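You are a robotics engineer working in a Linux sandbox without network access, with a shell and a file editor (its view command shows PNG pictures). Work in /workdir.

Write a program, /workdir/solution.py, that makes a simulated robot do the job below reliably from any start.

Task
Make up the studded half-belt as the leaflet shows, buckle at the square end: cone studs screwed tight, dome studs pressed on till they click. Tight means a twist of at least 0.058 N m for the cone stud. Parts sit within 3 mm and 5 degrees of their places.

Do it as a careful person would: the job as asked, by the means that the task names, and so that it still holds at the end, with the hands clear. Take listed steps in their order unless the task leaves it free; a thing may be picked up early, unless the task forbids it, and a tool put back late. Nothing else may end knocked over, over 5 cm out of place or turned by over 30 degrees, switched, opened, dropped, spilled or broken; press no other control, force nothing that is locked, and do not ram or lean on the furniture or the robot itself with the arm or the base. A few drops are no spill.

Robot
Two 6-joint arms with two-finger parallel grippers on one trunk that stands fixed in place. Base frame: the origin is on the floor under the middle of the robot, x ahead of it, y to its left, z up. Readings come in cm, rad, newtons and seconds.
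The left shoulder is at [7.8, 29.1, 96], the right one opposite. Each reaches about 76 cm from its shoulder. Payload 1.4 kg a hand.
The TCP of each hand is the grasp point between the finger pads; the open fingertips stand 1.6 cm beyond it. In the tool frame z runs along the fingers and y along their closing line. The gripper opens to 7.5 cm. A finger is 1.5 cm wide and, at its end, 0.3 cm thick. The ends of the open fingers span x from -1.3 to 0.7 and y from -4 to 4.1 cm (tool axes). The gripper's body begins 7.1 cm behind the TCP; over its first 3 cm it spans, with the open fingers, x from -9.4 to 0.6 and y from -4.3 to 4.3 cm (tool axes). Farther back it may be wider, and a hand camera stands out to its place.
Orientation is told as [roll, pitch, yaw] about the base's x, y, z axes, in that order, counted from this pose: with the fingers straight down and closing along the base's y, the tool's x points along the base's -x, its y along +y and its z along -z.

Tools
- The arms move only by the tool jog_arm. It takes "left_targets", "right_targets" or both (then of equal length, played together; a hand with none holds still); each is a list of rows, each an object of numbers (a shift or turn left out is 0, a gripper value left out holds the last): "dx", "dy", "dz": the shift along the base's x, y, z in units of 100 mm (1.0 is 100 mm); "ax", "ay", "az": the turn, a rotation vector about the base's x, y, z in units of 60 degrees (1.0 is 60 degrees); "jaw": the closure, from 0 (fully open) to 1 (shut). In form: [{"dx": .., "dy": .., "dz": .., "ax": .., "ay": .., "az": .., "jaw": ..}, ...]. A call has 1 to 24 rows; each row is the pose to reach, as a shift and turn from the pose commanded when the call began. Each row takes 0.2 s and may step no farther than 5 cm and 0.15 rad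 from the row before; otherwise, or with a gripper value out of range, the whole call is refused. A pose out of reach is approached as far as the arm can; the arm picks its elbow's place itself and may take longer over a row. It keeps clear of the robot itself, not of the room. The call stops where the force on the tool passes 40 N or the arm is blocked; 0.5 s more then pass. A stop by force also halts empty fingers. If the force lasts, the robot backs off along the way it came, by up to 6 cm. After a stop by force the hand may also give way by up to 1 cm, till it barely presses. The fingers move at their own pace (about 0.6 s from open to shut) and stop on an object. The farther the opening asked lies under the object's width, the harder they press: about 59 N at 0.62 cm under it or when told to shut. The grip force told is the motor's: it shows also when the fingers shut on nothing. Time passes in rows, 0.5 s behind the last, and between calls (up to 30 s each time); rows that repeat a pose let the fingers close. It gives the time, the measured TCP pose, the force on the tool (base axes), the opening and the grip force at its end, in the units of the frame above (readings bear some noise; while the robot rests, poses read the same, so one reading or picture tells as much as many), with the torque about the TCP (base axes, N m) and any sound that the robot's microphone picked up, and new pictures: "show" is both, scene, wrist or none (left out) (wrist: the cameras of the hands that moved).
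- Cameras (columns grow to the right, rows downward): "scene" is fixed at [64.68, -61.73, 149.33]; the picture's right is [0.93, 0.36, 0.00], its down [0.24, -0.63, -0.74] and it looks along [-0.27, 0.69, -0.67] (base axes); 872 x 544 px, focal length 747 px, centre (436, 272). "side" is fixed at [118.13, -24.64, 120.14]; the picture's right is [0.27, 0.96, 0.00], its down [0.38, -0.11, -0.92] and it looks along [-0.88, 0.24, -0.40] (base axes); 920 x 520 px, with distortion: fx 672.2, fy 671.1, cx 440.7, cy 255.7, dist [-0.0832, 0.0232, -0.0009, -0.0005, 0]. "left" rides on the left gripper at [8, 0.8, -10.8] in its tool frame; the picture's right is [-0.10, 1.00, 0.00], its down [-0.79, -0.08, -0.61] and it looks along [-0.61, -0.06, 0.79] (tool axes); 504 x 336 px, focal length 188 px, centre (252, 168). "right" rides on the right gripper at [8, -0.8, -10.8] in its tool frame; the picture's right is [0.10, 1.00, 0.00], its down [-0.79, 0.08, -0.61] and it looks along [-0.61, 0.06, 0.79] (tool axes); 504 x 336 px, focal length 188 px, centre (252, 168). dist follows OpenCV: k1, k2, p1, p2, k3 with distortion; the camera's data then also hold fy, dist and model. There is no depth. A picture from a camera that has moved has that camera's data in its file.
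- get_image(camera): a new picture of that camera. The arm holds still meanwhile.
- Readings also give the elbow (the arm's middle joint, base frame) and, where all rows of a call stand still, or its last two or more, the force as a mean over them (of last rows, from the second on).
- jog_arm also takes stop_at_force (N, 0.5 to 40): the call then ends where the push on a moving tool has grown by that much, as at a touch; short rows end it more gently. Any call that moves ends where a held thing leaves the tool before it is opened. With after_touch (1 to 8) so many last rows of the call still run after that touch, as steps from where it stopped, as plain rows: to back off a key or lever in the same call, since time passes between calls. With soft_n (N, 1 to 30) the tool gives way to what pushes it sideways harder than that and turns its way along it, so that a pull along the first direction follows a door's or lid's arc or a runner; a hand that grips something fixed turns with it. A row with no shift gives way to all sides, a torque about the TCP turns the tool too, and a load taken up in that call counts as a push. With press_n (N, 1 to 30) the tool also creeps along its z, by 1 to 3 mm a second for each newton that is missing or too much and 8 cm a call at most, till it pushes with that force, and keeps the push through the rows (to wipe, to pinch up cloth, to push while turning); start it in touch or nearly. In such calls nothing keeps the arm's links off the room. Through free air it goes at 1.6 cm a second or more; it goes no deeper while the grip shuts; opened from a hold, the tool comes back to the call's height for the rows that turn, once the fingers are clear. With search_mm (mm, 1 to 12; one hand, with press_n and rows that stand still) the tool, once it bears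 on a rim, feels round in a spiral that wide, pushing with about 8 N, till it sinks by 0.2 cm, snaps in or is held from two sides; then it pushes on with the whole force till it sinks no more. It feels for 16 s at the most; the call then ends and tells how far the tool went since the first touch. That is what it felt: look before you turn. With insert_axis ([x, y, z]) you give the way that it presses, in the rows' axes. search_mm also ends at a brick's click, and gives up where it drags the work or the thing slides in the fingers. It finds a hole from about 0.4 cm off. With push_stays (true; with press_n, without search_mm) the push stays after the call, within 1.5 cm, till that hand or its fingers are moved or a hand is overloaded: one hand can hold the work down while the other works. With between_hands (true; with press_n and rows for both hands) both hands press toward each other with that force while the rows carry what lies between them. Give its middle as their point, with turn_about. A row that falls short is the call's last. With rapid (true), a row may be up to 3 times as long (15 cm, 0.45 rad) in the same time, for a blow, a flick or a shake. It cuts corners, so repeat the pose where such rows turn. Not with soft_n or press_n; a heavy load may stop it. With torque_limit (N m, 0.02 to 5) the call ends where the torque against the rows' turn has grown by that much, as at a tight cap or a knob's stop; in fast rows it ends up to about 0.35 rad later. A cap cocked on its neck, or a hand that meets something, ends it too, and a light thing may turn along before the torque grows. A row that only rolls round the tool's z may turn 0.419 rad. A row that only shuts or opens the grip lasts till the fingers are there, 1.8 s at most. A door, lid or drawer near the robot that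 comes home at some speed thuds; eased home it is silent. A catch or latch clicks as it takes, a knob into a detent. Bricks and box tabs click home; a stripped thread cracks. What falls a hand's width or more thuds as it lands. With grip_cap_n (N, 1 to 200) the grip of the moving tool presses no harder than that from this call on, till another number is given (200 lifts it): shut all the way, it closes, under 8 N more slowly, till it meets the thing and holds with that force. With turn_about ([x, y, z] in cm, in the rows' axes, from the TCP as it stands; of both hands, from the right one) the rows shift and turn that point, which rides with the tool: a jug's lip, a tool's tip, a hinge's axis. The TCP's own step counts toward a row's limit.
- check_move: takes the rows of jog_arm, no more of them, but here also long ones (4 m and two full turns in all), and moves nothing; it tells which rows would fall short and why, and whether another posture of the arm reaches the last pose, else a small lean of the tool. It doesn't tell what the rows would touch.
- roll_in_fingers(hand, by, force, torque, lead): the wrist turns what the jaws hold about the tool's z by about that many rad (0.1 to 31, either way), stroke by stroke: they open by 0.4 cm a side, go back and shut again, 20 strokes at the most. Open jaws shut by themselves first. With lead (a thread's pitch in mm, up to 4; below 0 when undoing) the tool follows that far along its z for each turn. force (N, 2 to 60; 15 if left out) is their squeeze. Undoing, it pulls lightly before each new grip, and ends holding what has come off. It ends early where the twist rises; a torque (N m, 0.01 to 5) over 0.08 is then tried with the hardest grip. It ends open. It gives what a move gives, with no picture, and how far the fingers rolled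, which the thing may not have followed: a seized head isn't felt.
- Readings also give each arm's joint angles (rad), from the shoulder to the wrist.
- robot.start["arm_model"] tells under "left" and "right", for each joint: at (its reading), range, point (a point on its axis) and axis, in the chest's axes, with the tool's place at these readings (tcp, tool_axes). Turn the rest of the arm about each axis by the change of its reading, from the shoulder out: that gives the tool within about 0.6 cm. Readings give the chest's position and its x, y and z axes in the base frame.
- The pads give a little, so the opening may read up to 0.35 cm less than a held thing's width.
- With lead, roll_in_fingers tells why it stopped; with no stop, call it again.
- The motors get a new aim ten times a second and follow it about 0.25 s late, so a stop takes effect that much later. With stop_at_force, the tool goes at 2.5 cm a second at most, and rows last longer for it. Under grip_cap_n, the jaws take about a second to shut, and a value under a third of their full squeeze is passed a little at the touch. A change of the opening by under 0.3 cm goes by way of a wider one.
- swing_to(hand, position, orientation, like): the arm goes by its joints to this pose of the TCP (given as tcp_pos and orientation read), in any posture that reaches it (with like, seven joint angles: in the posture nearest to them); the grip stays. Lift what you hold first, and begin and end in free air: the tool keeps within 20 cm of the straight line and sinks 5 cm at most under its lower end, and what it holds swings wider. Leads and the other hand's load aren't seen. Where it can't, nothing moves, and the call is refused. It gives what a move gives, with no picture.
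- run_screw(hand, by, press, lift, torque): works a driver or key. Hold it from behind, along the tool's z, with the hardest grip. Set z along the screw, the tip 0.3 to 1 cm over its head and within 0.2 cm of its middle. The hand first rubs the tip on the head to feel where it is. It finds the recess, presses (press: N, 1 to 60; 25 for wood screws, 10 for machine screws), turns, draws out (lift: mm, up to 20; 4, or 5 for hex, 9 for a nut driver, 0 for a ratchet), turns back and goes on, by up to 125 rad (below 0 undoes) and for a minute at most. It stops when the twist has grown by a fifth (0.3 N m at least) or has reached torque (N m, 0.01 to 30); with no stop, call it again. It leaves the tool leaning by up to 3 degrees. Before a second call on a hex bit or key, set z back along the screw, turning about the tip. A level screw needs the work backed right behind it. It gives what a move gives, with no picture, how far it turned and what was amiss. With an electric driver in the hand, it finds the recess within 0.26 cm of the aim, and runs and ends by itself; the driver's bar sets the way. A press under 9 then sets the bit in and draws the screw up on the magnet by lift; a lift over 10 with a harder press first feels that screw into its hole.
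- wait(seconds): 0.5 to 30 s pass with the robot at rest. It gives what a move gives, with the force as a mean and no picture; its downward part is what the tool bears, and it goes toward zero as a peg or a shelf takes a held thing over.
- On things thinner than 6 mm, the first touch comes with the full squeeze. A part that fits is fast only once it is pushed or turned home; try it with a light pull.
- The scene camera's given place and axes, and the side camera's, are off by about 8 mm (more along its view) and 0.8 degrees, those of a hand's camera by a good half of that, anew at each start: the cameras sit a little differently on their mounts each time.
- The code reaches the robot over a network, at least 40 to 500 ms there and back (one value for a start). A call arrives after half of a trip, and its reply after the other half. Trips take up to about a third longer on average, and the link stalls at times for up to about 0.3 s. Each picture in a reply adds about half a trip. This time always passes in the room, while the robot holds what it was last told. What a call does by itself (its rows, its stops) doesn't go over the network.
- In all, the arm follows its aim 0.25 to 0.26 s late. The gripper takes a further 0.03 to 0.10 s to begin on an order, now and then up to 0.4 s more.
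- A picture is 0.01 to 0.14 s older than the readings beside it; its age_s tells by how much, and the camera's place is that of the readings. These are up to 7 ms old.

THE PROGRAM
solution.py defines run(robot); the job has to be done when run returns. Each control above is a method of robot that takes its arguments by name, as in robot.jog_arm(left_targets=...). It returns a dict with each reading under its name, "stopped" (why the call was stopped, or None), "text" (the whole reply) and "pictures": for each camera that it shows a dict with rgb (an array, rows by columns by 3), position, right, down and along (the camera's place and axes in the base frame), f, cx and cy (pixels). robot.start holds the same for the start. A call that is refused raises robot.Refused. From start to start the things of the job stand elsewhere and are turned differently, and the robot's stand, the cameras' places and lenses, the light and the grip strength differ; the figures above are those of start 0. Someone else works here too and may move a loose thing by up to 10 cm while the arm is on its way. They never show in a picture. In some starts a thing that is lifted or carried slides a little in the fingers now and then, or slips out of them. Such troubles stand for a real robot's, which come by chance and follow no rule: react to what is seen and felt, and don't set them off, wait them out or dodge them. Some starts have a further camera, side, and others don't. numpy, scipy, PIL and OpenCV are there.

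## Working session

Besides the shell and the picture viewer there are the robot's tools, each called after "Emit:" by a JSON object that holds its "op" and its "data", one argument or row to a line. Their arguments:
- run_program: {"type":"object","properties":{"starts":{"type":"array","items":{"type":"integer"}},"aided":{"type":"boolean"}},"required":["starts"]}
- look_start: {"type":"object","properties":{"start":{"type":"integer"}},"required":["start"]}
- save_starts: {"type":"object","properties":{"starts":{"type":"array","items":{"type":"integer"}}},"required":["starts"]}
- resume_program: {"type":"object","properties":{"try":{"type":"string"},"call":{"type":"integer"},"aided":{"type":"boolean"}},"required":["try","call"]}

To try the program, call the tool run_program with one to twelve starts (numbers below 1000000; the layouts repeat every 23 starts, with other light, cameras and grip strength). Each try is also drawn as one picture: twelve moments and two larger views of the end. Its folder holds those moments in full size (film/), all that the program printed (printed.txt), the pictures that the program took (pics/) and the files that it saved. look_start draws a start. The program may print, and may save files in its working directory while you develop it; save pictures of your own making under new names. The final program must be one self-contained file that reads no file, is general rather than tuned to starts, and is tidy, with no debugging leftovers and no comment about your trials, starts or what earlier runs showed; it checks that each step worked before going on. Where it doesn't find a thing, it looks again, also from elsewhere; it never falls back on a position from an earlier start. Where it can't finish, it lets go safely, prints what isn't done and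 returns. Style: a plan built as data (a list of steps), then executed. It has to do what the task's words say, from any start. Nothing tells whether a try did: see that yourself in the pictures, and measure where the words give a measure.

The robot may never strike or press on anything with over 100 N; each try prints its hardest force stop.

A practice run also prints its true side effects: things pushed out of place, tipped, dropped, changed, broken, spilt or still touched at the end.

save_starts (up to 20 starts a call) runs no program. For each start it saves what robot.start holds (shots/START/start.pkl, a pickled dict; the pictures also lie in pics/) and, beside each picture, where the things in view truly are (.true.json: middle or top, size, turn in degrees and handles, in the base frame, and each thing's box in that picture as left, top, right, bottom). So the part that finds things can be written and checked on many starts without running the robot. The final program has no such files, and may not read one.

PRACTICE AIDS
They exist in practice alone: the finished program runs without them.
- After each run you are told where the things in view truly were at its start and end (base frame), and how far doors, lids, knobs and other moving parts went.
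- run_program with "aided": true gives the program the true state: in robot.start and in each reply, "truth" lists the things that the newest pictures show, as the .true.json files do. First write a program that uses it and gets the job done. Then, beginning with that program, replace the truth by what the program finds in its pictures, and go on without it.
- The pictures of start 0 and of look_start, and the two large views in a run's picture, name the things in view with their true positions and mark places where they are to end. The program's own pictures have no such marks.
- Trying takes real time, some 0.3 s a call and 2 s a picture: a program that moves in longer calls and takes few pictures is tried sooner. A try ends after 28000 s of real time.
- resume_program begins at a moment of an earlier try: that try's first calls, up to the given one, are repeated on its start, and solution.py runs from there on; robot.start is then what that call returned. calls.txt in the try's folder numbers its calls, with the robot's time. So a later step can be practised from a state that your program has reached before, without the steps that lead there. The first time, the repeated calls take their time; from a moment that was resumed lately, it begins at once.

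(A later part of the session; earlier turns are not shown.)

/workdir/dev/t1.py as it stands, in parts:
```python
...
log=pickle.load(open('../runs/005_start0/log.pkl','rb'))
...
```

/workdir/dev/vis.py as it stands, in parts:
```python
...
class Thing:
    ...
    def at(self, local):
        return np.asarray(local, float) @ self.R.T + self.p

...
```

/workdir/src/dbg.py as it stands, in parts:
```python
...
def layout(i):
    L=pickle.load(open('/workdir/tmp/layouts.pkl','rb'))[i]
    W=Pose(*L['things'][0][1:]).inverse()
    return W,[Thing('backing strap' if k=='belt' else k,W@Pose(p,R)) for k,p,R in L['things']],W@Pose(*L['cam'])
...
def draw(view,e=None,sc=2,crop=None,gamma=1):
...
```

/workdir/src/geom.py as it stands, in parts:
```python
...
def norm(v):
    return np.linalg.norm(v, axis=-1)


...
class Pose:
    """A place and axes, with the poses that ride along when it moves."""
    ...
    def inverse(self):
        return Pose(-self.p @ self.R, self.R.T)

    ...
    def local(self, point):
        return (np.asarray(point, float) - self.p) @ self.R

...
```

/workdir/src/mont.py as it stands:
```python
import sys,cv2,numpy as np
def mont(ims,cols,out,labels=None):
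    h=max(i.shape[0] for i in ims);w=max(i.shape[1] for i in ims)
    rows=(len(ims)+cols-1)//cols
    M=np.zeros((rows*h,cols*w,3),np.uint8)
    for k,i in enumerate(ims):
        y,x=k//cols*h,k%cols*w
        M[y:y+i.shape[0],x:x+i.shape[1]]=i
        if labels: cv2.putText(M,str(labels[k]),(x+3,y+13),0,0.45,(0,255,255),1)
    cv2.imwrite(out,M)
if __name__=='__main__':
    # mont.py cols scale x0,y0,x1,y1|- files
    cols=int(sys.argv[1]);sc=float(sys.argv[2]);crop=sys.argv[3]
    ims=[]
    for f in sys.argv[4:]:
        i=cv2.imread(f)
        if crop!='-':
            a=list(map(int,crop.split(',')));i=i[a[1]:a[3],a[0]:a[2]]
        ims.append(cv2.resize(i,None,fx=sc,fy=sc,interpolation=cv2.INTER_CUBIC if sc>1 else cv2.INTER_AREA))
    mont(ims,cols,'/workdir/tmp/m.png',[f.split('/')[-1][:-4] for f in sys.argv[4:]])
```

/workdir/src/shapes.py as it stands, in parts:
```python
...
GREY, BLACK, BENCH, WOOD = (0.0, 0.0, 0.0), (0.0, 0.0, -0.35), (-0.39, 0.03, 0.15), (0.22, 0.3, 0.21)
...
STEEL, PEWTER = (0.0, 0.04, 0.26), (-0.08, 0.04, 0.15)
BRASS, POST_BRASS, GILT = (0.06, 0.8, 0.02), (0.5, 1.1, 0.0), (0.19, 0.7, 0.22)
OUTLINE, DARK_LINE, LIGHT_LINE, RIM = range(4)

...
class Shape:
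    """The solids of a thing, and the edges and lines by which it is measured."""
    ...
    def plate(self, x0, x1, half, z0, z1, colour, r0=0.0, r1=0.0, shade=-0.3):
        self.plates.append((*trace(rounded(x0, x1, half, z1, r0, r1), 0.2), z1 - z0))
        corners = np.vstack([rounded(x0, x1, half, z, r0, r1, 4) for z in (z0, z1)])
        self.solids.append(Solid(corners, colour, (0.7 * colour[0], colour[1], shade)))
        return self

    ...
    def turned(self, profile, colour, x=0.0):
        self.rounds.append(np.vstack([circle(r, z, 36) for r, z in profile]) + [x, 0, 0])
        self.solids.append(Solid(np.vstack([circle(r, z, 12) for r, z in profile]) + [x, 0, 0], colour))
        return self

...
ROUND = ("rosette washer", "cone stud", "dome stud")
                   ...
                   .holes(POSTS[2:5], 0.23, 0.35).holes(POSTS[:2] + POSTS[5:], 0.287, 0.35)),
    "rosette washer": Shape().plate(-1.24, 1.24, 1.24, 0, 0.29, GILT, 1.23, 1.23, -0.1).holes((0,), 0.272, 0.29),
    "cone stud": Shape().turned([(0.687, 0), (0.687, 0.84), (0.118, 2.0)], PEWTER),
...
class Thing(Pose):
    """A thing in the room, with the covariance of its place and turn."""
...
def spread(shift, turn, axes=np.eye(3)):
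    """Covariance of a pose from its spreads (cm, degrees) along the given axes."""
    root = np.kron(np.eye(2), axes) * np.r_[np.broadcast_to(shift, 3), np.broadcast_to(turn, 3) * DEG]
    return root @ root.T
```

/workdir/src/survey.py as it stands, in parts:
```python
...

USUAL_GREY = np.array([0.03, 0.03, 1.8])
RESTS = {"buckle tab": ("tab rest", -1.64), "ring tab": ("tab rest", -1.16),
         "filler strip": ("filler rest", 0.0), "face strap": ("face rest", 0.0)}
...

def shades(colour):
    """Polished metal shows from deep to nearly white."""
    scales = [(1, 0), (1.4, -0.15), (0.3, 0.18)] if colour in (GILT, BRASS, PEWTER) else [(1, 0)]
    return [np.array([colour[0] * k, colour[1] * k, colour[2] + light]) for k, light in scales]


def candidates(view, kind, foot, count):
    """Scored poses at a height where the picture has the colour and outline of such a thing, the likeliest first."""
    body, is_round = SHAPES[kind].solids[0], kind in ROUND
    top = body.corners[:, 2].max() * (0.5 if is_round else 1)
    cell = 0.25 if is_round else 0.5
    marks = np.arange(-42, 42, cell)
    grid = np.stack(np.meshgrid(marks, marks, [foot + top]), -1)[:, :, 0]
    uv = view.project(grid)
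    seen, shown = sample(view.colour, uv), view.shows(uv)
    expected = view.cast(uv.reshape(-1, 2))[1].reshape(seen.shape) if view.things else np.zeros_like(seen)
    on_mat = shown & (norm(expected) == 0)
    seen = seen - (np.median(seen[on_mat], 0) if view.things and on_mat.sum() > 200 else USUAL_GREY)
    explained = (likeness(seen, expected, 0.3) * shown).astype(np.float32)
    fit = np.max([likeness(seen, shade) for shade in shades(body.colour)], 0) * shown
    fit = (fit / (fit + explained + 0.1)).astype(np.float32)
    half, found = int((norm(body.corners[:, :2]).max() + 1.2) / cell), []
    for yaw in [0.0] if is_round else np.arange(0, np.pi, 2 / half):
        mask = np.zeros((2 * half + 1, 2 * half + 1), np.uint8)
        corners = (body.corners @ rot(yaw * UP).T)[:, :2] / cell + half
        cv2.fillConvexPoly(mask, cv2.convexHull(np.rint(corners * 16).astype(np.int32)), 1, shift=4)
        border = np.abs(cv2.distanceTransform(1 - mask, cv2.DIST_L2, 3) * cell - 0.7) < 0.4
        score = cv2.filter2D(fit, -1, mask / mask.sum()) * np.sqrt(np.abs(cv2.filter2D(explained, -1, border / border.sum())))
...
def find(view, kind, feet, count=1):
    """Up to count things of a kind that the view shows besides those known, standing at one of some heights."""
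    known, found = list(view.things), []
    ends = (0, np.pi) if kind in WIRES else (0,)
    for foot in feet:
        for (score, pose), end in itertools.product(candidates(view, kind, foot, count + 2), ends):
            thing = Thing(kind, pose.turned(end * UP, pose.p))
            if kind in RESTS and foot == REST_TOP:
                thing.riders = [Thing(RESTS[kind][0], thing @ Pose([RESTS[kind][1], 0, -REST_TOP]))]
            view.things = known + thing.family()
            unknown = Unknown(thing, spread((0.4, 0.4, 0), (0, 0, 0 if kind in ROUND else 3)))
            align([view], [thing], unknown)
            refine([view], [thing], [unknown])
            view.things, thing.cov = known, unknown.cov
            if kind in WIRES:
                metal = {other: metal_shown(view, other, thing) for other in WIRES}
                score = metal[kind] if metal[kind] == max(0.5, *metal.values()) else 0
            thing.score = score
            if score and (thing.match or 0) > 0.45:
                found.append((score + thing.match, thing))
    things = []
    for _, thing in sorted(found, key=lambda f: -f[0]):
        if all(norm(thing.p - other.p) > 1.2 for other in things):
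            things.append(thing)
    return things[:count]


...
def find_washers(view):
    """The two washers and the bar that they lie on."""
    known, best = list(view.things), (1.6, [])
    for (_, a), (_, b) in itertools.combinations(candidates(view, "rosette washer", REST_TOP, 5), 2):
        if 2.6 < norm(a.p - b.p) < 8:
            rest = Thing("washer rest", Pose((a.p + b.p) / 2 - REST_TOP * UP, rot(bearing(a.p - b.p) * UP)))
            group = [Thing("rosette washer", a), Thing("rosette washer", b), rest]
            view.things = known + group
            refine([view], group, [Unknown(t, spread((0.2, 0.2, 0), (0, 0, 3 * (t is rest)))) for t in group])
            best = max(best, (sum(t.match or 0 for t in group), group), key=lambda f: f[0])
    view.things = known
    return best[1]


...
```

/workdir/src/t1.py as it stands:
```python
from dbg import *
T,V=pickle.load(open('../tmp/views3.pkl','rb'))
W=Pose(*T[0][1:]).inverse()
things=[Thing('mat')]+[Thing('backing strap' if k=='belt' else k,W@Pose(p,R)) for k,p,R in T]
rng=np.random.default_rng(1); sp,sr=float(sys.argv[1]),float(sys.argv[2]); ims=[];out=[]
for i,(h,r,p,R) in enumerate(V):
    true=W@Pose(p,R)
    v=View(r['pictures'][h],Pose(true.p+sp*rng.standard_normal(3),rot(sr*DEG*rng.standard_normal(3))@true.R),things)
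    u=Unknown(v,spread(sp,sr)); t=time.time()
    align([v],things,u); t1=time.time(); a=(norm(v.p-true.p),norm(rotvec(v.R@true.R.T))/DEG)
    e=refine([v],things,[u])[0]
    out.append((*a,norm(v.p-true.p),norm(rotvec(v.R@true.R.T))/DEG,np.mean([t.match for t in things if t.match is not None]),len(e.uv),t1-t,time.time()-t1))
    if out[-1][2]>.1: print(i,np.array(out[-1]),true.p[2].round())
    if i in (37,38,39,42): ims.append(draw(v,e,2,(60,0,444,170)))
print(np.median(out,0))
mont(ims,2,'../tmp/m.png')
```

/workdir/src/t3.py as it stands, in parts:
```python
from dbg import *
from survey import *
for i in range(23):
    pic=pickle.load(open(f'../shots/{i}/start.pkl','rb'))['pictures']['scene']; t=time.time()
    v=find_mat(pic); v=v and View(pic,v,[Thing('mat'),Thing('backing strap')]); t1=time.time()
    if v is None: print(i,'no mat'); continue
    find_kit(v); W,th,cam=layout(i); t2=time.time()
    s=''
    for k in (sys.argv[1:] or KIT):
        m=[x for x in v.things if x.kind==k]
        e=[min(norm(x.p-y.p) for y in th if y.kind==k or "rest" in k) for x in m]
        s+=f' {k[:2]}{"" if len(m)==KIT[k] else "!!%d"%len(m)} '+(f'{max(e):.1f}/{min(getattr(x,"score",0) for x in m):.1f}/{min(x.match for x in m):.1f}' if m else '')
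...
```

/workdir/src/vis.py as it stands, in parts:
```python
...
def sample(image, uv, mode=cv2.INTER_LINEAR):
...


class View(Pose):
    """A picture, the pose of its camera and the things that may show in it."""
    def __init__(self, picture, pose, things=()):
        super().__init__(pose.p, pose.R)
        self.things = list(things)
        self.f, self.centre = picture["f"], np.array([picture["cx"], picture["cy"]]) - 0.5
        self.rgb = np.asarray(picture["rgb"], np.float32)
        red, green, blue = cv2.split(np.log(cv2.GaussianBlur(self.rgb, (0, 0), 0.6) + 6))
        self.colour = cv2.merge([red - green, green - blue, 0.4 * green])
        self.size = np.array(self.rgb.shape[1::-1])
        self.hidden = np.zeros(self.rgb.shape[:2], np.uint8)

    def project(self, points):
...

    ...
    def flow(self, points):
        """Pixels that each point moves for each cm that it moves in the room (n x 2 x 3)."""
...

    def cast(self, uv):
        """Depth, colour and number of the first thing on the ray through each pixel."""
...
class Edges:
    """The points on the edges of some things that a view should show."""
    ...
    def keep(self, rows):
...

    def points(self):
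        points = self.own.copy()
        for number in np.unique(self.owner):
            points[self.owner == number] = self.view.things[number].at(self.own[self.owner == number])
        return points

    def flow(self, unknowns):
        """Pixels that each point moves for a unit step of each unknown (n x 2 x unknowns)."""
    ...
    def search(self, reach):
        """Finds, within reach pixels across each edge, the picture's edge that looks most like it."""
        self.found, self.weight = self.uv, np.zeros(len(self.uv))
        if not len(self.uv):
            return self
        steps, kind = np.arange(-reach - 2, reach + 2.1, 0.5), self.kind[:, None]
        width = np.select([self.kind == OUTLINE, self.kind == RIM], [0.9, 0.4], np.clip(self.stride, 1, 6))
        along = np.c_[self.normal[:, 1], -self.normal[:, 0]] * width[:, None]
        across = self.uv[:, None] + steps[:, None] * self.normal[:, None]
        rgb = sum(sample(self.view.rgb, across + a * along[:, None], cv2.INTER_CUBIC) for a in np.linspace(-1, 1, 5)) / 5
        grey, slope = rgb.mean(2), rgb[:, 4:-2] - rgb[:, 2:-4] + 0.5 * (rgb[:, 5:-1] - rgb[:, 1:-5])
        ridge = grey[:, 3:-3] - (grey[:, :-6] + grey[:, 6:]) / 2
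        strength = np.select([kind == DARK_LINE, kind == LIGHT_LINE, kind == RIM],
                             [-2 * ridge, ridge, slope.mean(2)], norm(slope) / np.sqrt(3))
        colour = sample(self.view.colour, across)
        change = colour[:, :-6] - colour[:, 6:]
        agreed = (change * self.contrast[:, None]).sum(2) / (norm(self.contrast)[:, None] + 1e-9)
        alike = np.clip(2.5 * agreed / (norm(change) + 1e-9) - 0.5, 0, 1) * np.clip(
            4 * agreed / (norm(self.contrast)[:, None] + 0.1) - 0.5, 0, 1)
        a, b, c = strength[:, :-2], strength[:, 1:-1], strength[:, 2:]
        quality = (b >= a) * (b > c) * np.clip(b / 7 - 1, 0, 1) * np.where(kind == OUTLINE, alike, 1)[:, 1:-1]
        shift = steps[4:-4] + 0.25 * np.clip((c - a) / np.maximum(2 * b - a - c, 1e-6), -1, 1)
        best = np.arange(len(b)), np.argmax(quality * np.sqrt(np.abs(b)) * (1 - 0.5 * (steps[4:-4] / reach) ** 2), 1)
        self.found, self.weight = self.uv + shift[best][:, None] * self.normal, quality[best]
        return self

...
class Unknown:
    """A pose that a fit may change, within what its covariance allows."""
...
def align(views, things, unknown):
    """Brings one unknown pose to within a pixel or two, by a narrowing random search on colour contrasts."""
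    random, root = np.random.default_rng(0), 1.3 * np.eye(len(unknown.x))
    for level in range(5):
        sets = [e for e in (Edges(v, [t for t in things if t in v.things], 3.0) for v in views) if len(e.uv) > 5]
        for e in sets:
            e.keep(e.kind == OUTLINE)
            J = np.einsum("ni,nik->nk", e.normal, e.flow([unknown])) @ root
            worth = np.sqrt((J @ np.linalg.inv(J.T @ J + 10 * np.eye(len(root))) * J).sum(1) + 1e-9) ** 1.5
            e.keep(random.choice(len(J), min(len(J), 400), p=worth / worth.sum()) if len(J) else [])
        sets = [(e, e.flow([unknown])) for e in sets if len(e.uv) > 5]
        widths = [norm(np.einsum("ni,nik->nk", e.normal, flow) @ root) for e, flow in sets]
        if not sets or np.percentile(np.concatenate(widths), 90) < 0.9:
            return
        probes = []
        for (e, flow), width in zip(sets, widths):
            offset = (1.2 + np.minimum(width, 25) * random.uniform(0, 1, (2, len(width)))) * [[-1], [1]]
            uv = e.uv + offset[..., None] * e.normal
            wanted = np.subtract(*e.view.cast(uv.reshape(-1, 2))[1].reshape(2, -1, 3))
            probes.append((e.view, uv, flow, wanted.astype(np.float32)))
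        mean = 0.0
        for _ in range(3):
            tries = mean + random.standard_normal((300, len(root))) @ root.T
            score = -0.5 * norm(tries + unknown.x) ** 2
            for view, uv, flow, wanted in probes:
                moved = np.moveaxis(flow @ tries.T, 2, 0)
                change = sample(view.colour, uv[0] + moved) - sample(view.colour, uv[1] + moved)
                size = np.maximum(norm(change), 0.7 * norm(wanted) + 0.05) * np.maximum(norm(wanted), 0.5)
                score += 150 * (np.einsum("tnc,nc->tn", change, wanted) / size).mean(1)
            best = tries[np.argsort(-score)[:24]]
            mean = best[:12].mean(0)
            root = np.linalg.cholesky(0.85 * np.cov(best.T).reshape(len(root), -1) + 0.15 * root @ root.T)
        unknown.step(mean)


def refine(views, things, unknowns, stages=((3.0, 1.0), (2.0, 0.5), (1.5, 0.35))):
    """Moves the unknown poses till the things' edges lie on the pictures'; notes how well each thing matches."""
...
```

View /workdir/tmp/m.png

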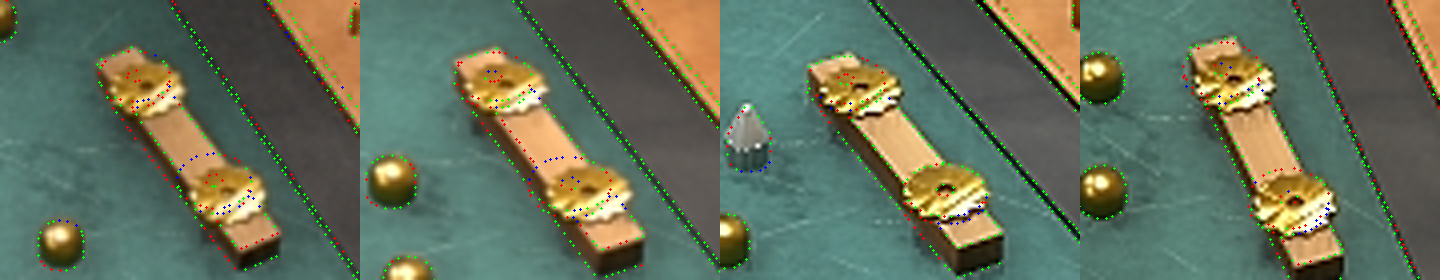

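```bash
cd /workdir/src; export OPENBLAS_NUM_THREADS=1; python - <<'EOF'
s=open('shapes.py').read()
s=s.replace('(0.19, 0.7, 0.22)','(0.15, 0.42, 0.26)').replace('1.23, 1.23, -0.1)','1.23, 1.23, 0.05)')
open('shapes.py','w').write(s)
s=open('survey.py').read()
a=s.index('def shades'); b=s.index('def candidates')
s=s[:a]+s[b:]
s=s.replace('shades(body.colour)','[body.colour] + SHEENS.get(body.colour, [])')
s=s.replace('RESTS = {','''SHEENS = {GILT: [(0.19, 0.7, 0.22), (0.26, 1.0, 0.07), (0.04, 0.15, 0.4)],
          BRASS: [(0.08, 1.1, -0.13), (0.05, 0.4, 0.2)], PEWTER: [(-0.11, 0.05, 0.0), (-0.02, 0.01, 0.33)]}
RESTS = {''')
s=s.replace('spread((0.4, 0.4, 0), (0, 0, 0 if kind in ROUND else 3))','spread((0.2, 0.2, 0), 0) if kind in ROUND else spread((0.7, 0.7, 0), (0, 0, 6))')
s=s.replace('''            refine([view], group, [Unknown(t, spread((0.2, 0.2, 0), (0, 0, 3 * (t is rest)))) for t in group])
''','''            unknowns = [Unknown(t, spread((0.2, 0.2, 0), 0)) for t in group[:2]] + [Unknown(rest, spread((0.4, 0.4, 0), (0, 0, 4)))]
            for unknown in unknowns[::-1]:
                align([view], [unknown.pose], unknown)
            refine([view], group, unknowns)
''')
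open('survey.py','w').write(s)
EOF
python t3.py 'rosette washer' 'buckle tab' 'ring tab' | sed 's/0\././g'
```

```text
0 [-1.3 -.4 -2.1]  ro .7/.0/.6 bu .3/.9/.7 ri .0/1.0/.9 .7 1.3
1 [ 1.3 -1.2  .5]  ro .7/.0/.4 bu .2/1.0/.9 ri .1/1.0/.8 .6 1.3
2 [-1.  -.1 -.5]  ro .7/.0/.6 bu .1/1.0/.7 ri .0/1.0/.9 .6 1.3
3 [-.7 -.3  1. ]  ro .6/.0/.5 bu .1/.9/.8 ri .1/1.0/.9 .6 1.2
4 [ .9  .5 -.7]  ro .7/.0/.6 bu .1/1.0/.8 ri .2/1.0/.9 .6 1.3
5 [ 1.4 -.   1.6]  ro 2.9/.0/.3 bu 2.9/1.0/.7 ri 2.9/1.0/.8 .6 1.2
6 [ .1 -.5 -1.2]  ro .6/.0/.6 bu .2/1.0/.8 ri .0/1.0/.9 .7 1.2
7 [.1 2.2 .6]  ro .5/.0/.4 bu .3/1.0/.9 ri .1/1.0/.8 .6 1.1
8 [ .6  .1 -1.3]  ro 1.3/.0/.3 bu .2/1.0/.8 ri .0/1.0/.9 .6 1.2
9 [ .2 -.3 -.4]  ro .5/.0/.3 bu!!0  ri .1/1.0/.9 .6 1.1
10 [-.9 -.4 -1.9]  ro .7/.0/.7 bu .1/1.0/.8 ri .1/1.0/.9 .6 1.2
11 [-.5 -.7  .1]  ro .5/.0/.5 bu .2/.9/.8 ri .1/1.0/.8 .6 1.2
12 [1.1 .3 1.4]  ro .2/.0/.7 bu .1/1.0/.8 ri .3/1.0/.9 .6 1.2
13 [-.9  1.  -1. ]  ro .2/.0/.6 bu .3/1.0/.9 ri .1/1.0/.9 .6 1.2
14 [ .4 -.3 -1.5]  ro .7/.0/.4 bu!!0  ri .0/1.0/.8 .6 1.1
15 [.2 .7 2.1]  ro .6/.0/.4 bu .2/.9/.7 ri .1/1.0/.9 .6 1.2
16 [ .9  .4 -.5]  ro .3/.0/.8 bu .1/1.0/.9 ri .3/1.0/.9 .6 1.2
17 [ .5 -.1  1.4]  ro .4/.0/.7 bu .1/1.0/.8 ri .3/1.0/.9 .6 1.2
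18 [-.1 -.8  . ]  ro 1.2/.0/.6 bu .2/1.0/.9 ri .1/1.0/.9 .6 1.2
19 [-.   .3  1.9]  ro .8/.0/.5 bu .2/1.0/.9 ri .1/1.0/.9 .7 1.2
20 [-.5  .5 -.3]  ro 1.3/.0/.5 bu .1/.8/.9 ri .1/1.0/.9 .6 1.2
21 [-.7 -1.3  3.7]  ro .7/.0/.4 bu .2/1.0/.8 ri .0/1.0/.9 .6 1.2
22 [-.4 -1.3 -.7]  ro .6/.0/.3 bu .2/1.0/.7 ri .2/1.0/.8 .7 1.3
```

```bash
cd /workdir/src; export OPENBLAS_NUM_THREADS=1; python - <<'EOF'
from dbg import *
from survey import *
ims=[]
for i in (0,4,11):
    W,th,cam=layout(i); ws=[t for t in th if 'rosette' in t.kind]; v=View(pickle.load(open(f'../shots/{i}/start.pkl','rb'))['pictures']['scene'],cam,th)
    t=ws[0]; e=refine([v],[t],[Unknown(t,spread((.1,.1,0),0))])[0]; print(t.match, len(e.uv))
    c=v.project(t.p).astype(int); ims.append(draw(v,e,12,(c[0]-16,c[1]-16,c[0]+16,c[1]+14)))
T,V=pickle.load(open('../tmp/views3.pkl','rb'))
W=Pose(*T[0][1:]).inverse()
things=[Thing('mat')]+[Thing('backing strap' if k=='belt' else k,W@Pose(p,R)) for k,p,R in T]
n=0
for h,r,p,R in V:
    v=View(r['pictures'][h],W@Pose(p,R),things); t=things[11]; c=v.project(t.p).astype(int); d=v.local(t.p)[2]
    if 30<c[0]<470 and 25<c[1]<130 and 8<d<13 and n<5:
        n+=1; p0=t.p.copy(); e=refine([v],[t],[Unknown(t,spread((.1,.1,0),0))])[0]; print(t.match,t.p-p0); ims.append(draw(v,e,6,(c[0]-32,max(c[1]-30,0),c[0]+32,c[1]+30))); t.p=p0
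mont(ims,4,'../tmp/m.png')
EOF
```

```text
0.8571428571428571 35
0.7105263157894737 38
0.8717948717948718 39
0.6833333333333333 [-0.031  0.004  0.   ]
0.6610169491525424 [-0.033 -0.018  0.   ]
0.7213114754098361 [-0.041  0.002  0.   ]
0.6333333333333333 [-0.024  0.015  0.   ]
```

View /workdir/tmp/m.png

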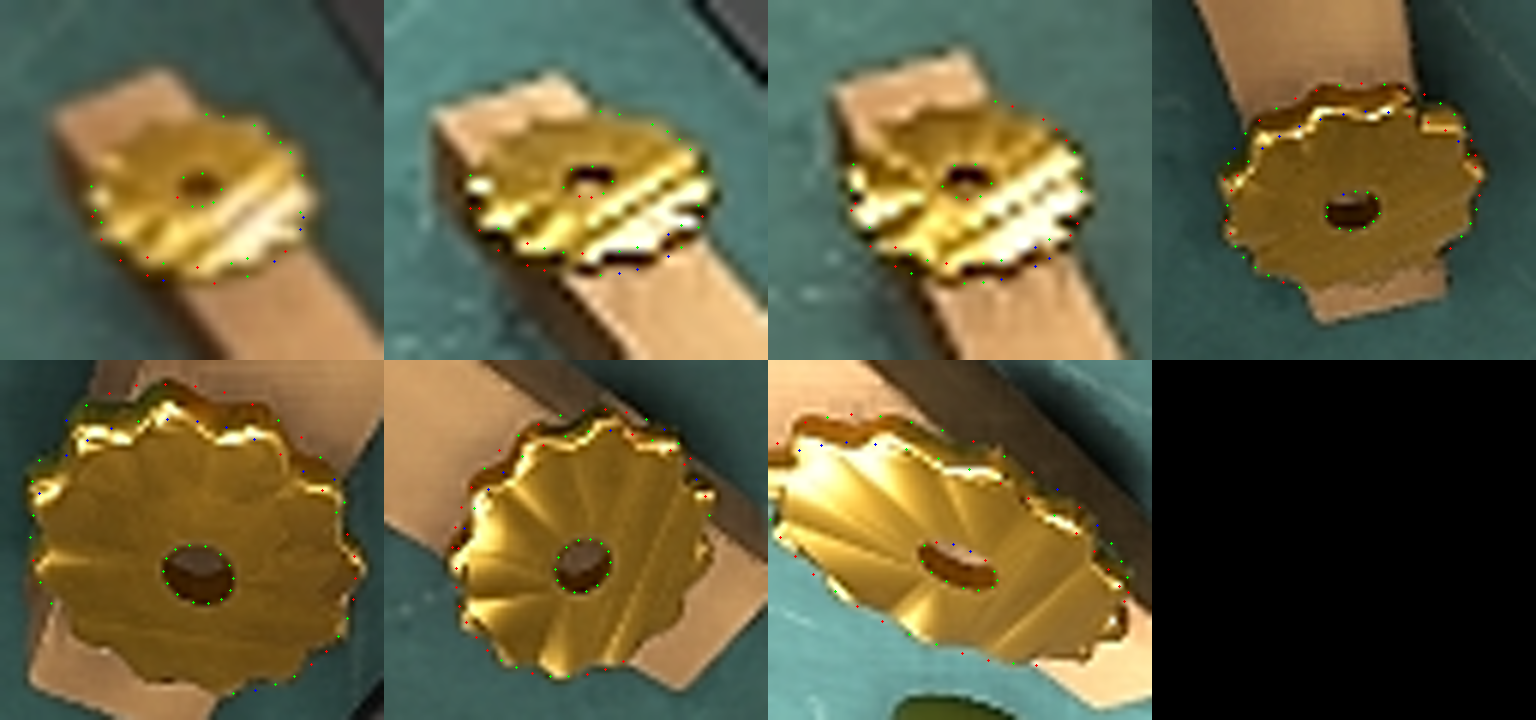

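```bash
cd /workdir/src; export OPENBLAS_NUM_THREADS=1; python - <<'EOF'
s=open('shapes.py').read()
s=s.replace('(0.15, 0.42, 0.26)','(0.19, 0.75, 0.18)').replace('Shape().plate(-1.24, 1.24, 1.24, 0, 0.29, GILT, 1.23, 1.23, 0.05)','Shape().turned([(1.21, 0), (1.21, 0.29)], GILT)')
open('shapes.py','w').write(s)
s=open('survey.py').read()
s=s.replace('[(0.19, 0.7, 0.22), (0.26','[(0.1, 0.5, 0.35), (0.26')
open('survey.py','w').write(s)
s=open('vis.py').read()
s=s.replace('''        self.size = np.array(self.rgb''','''        glare = (green > np.log(225)) & (np.abs(red - green - 0.05) < 0.07)
        self.gilded = np.where(glare[..., None], USUAL_GREY + GILT, self.colour).astype(np.float32)
        self.size = np.array(self.rgb''')
s=s.replace('''    def points(self):''','''    def colours(self, uv):
        """The picture's colours at pixels near each point (... x n x 2); on a washer, glare counts as its gilding."""
        gilt = np.array([thing.kind == "rosette washer" for thing in self.view.things])[self.owner]
        colours = sample(self.view.colour, uv)
        if gilt.any():
            colours[:, gilt] = sample(self.view.gilded, uv[:, gilt])
        return colours

    def points(self):''')
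s=s.replace('colour = sample(self.view.colour, across)','colour = self.colours(across.swapaxes(0, 1)).swapaxes(0, 1)')
s=s.replace('''            e.keep(e.kind == OUTLINE)
''','''            e.keep((e.kind == OUTLINE) | (e.kind == RIM))
''')
s=s.replace('''            uv = e.uv + offset[..., None] * e.normal
''','''            offset[:, e.kind == RIM] = [[-1.2], [1.5]]
            uv = e.uv + offset[..., None] * e.normal
''')
s=s.replace('''            probes.append((e.view, uv''','''            wanted[e.kind == RIM] = BLACK
            probes.append((e, uv''').replace('for view, uv, flow, wanted in probes','for e, uv, flow, wanted in probes').replace('sample(view.colour, uv[0] + moved) - sample(view.colour, uv[1] + moved)','e.colours(uv[0] + moved) - e.colours(uv[1] + moved)')
open('vis.py','w').write(s)
s=open('shapes.py').read()
s=s.replace('OUTLINE, DARK_LINE','USUAL_GREY = np.array([0.03, 0.03, 1.8])\nOUTLINE, DARK_LINE');open('shapes.py','w').write(s)
EOF
sed -i '/^USUAL_GREY/d' survey.py; python t3.py 'rosette washer' | cut -d']' -f2 | cut -c1-18| tr '\n' ' '; python t1.py 1.3 3
```

```text
  ro 0.7/0.0/0.7 0   ro 0.1/0.0/0.8 1   ro 0.6/0.0/0.6 1   ro 0.3/0.0/0.6 0   ro 0.4/0.0/0.6 0   ro 2.9/0.0/0.5 0   ro 0.6/0.0/0.6 0   ro 0.1/0.0/0.8 0   ro 0.8/0.0/0.5 1   ro 0.1/0.0/0.9 1   ro 0.5/0.0/0.4 1   ro 0.2/0.0/0.7 1   ro 0.6/0.0/0.4 1   ro 0.5/0.0/0.5 0   ro 0.9/0.0/0.6 0   ro 0.2/0.0/0.6 1   ro 0.6/0.0/0.6 0   ro 0.4/0.0/0.7 0   ro 0.2/0.0/0.6 0   ro 0.9/0.0/0.4 0   ro 0.1/0.0/0.8 0   ro 0.5/0.0/0.4 0   ro 0.2/0.0/0.7 0 5 [  0.287   0.921   0.117   0.355   0.787 816.      0.149   0.066] 17.0
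41 [   1.118    2.523    0.807    1.897    0.463 1049.       0.132    0.068] 15.0
[   0.078    0.261    0.029    0.067    0.748 1627.5      0.135    0.079]
```

```bash
cd /workdir/src; export OPENBLAS_NUM_THREADS=1; python - <<'EOF'
from dbg import *
from survey import *
ims=[]
for i in (0,12):
    W,th,cam=layout(i); ws=[t for t in th if 'rosette' in t.kind]; v=View(pickle.load(open(f'../shots/{i}/start.pkl','rb'))['pictures']['scene'],cam,th)
    for t in ws:
        e=Edges(v,[t],3.0); uv=e.uv+np.array([-1.6,1.6])[:,None,None]*e.normal
        wanted=np.subtract(*v.cast(uv.reshape(-1,2))[1].reshape(2,-1,3)); wanted[e.kind==RIM]=BLACK
        f=v.flow(e.points()); tr=np.array([[x,0,0] for x in np.arange(-1,1.01,.1)]); m=np.moveaxis(f@tr.T,2,0)
        ch=e.colours(uv[0]+m)-e.colours(uv[1]+m); size=np.maximum(norm(ch),.7*norm(wanted)+.05)*np.maximum(norm(wanted),.5)
        print(len(e.uv),(e.kind==RIM).sum(),((np.einsum("tnc,nc->tn",ch,wanted)/size).mean(1)).round(2))
        c=v.project(t.p).astype(int); cr=lambda a:cv2.resize(a[c[1]-20:c[1]+20,c[0]-20:c[0]+20],None,fx=5,fy=5,interpolation=cv2.INTER_NEAREST)
        ims+=[cr(v.rgb[...,::-1].astype('uint8')),cr(np.clip(v.gilded[...,[1,1,1]]*200,0,255).astype('uint8'))]
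mont(ims,4,'../tmp/m.png')
EOF
```

```text
21 4 [0.44 0.39 0.31 0.3  0.35 0.39 0.43 0.52 0.64 0.7  0.67 0.62 0.6  0.56 0.5  0.42 0.35 0.28 0.22 0.2  0.14]
22 4 [0.28 0.27 0.28 0.29 0.32 0.37 0.45 0.54 0.65 0.67 0.62 0.6  0.56 0.51 0.45 0.38 0.32 0.25 0.18 0.09 0.04]
24 5 [0.35 0.3  0.29 0.24 0.25 0.29 0.29 0.36 0.51 0.57 0.62 0.7  0.61 0.45 0.3  0.23 0.21 0.18 0.18 0.18 0.17]
24 5 [0.28 0.24 0.18 0.13 0.15 0.18 0.21 0.35 0.61 0.65 0.66 0.68 0.6  0.38 0.22 0.17 0.27 0.26 0.18 0.12 0.1 ]
```

View /workdir/tmp/m.png

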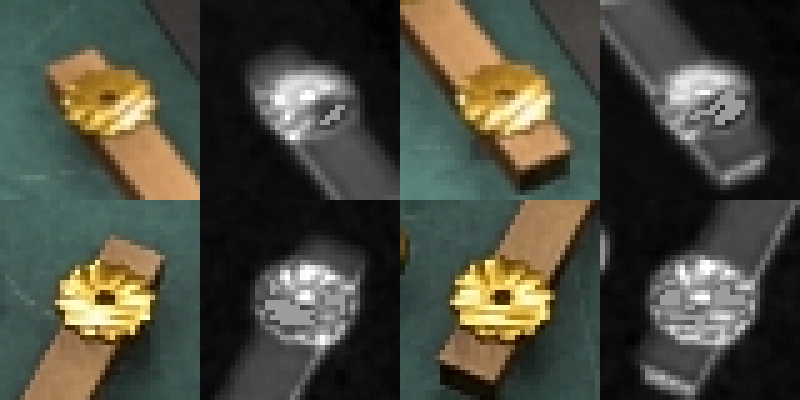

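```bash
cd /workdir/src; export OPENBLAS_NUM_THREADS=1; python - <<'EOF'
s=open('vis.py').read()
a=s.index('        glare ='); b=s.index('        self.size = np.array(self.rgb')
s=s[:a]+'''        glare = np.clip((green - 5.25) / 0.15, 0, 1) * np.clip(3 - np.abs(red - green - 0.07) / 0.05, 0, 1)
        self.gilded = self.colour + glare[..., None] * ((USUAL_GREY + GILT).astype(np.float32) - self.colour)
'''+s[b:]
s=s.replace('if t in v.things], 3.0) for v in views','if t in v.things], 1.0) for v in views')
s=s.replace('min(len(J), 400)','min(3 * len(J), 400)')
open('vis.py','w').write(s)
s=open('survey.py').read()
s=s.replace('[Unknown(t, spread((0.2, 0.2, 0), 0)) for t in group[:2]] + [Unknown(rest, spread((0.4, 0.4, 0), (0, 0, 4)))]','[Unknown(t, spread((0.5, 0.5, 0), (0, 0, 4 * (t is rest)))) for t in group]')
open('survey.py','w').write(s)
s=open('t1.py').read()
s=s.replace("rng=np","for a,b in zip(things,things[1:]):\n    if b.kind=='tab rest': b.p=b.at([-1.64 if a.kind[0]=='b' else -1.16,0,0])\nrng=np")
open('t1.py','w').write(s)
EOF
python t3.py 'rosette washer' | cut -d']' -f2 | cut -c1-18| tr '\n' ' '; python t1.py 1.5 3.5
```

```text
  ro 0.1/0.0/0.8 0   ro 0.1/0.0/0.9 0   ro 0.1/0.0/0.8 1   ro 0.0/0.0/0.8 0   ro 0.3/0.0/0.6 0   ro 2.9/0.0/0.9 0   ro 0.1/0.0/0.6 0   ro 0.2/0.0/0.9 0   ro 0.1/0.0/0.6 0   ro 0.1/0.0/0.9 0   ro 0.0/0.0/0.8 0   ro 0.1/0.0/0.8 0   ro 0.1/0.0/0.8 0   ro 0.1/0.0/0.8 0   ro 0.1/0.0/0.7 0   ro 0.1/0.0/0.9 0   ro 0.2/0.0/0.9 0   ro 0.2/0.0/0.8 0   ro 0.0/0.0/0.9 0   ro 0.1/0.0/0.9 1   ro 0.1/0.0/1.0 1   ro 0.1/0.0/0.9 0   ro 0.1/0.0/0.9 0 5 [  0.403   1.31    0.106   0.313   0.861 842.      0.156   0.066] 17.0
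[   0.077    0.241    0.028    0.076    0.805 1626.5      0.18     0.096]
```

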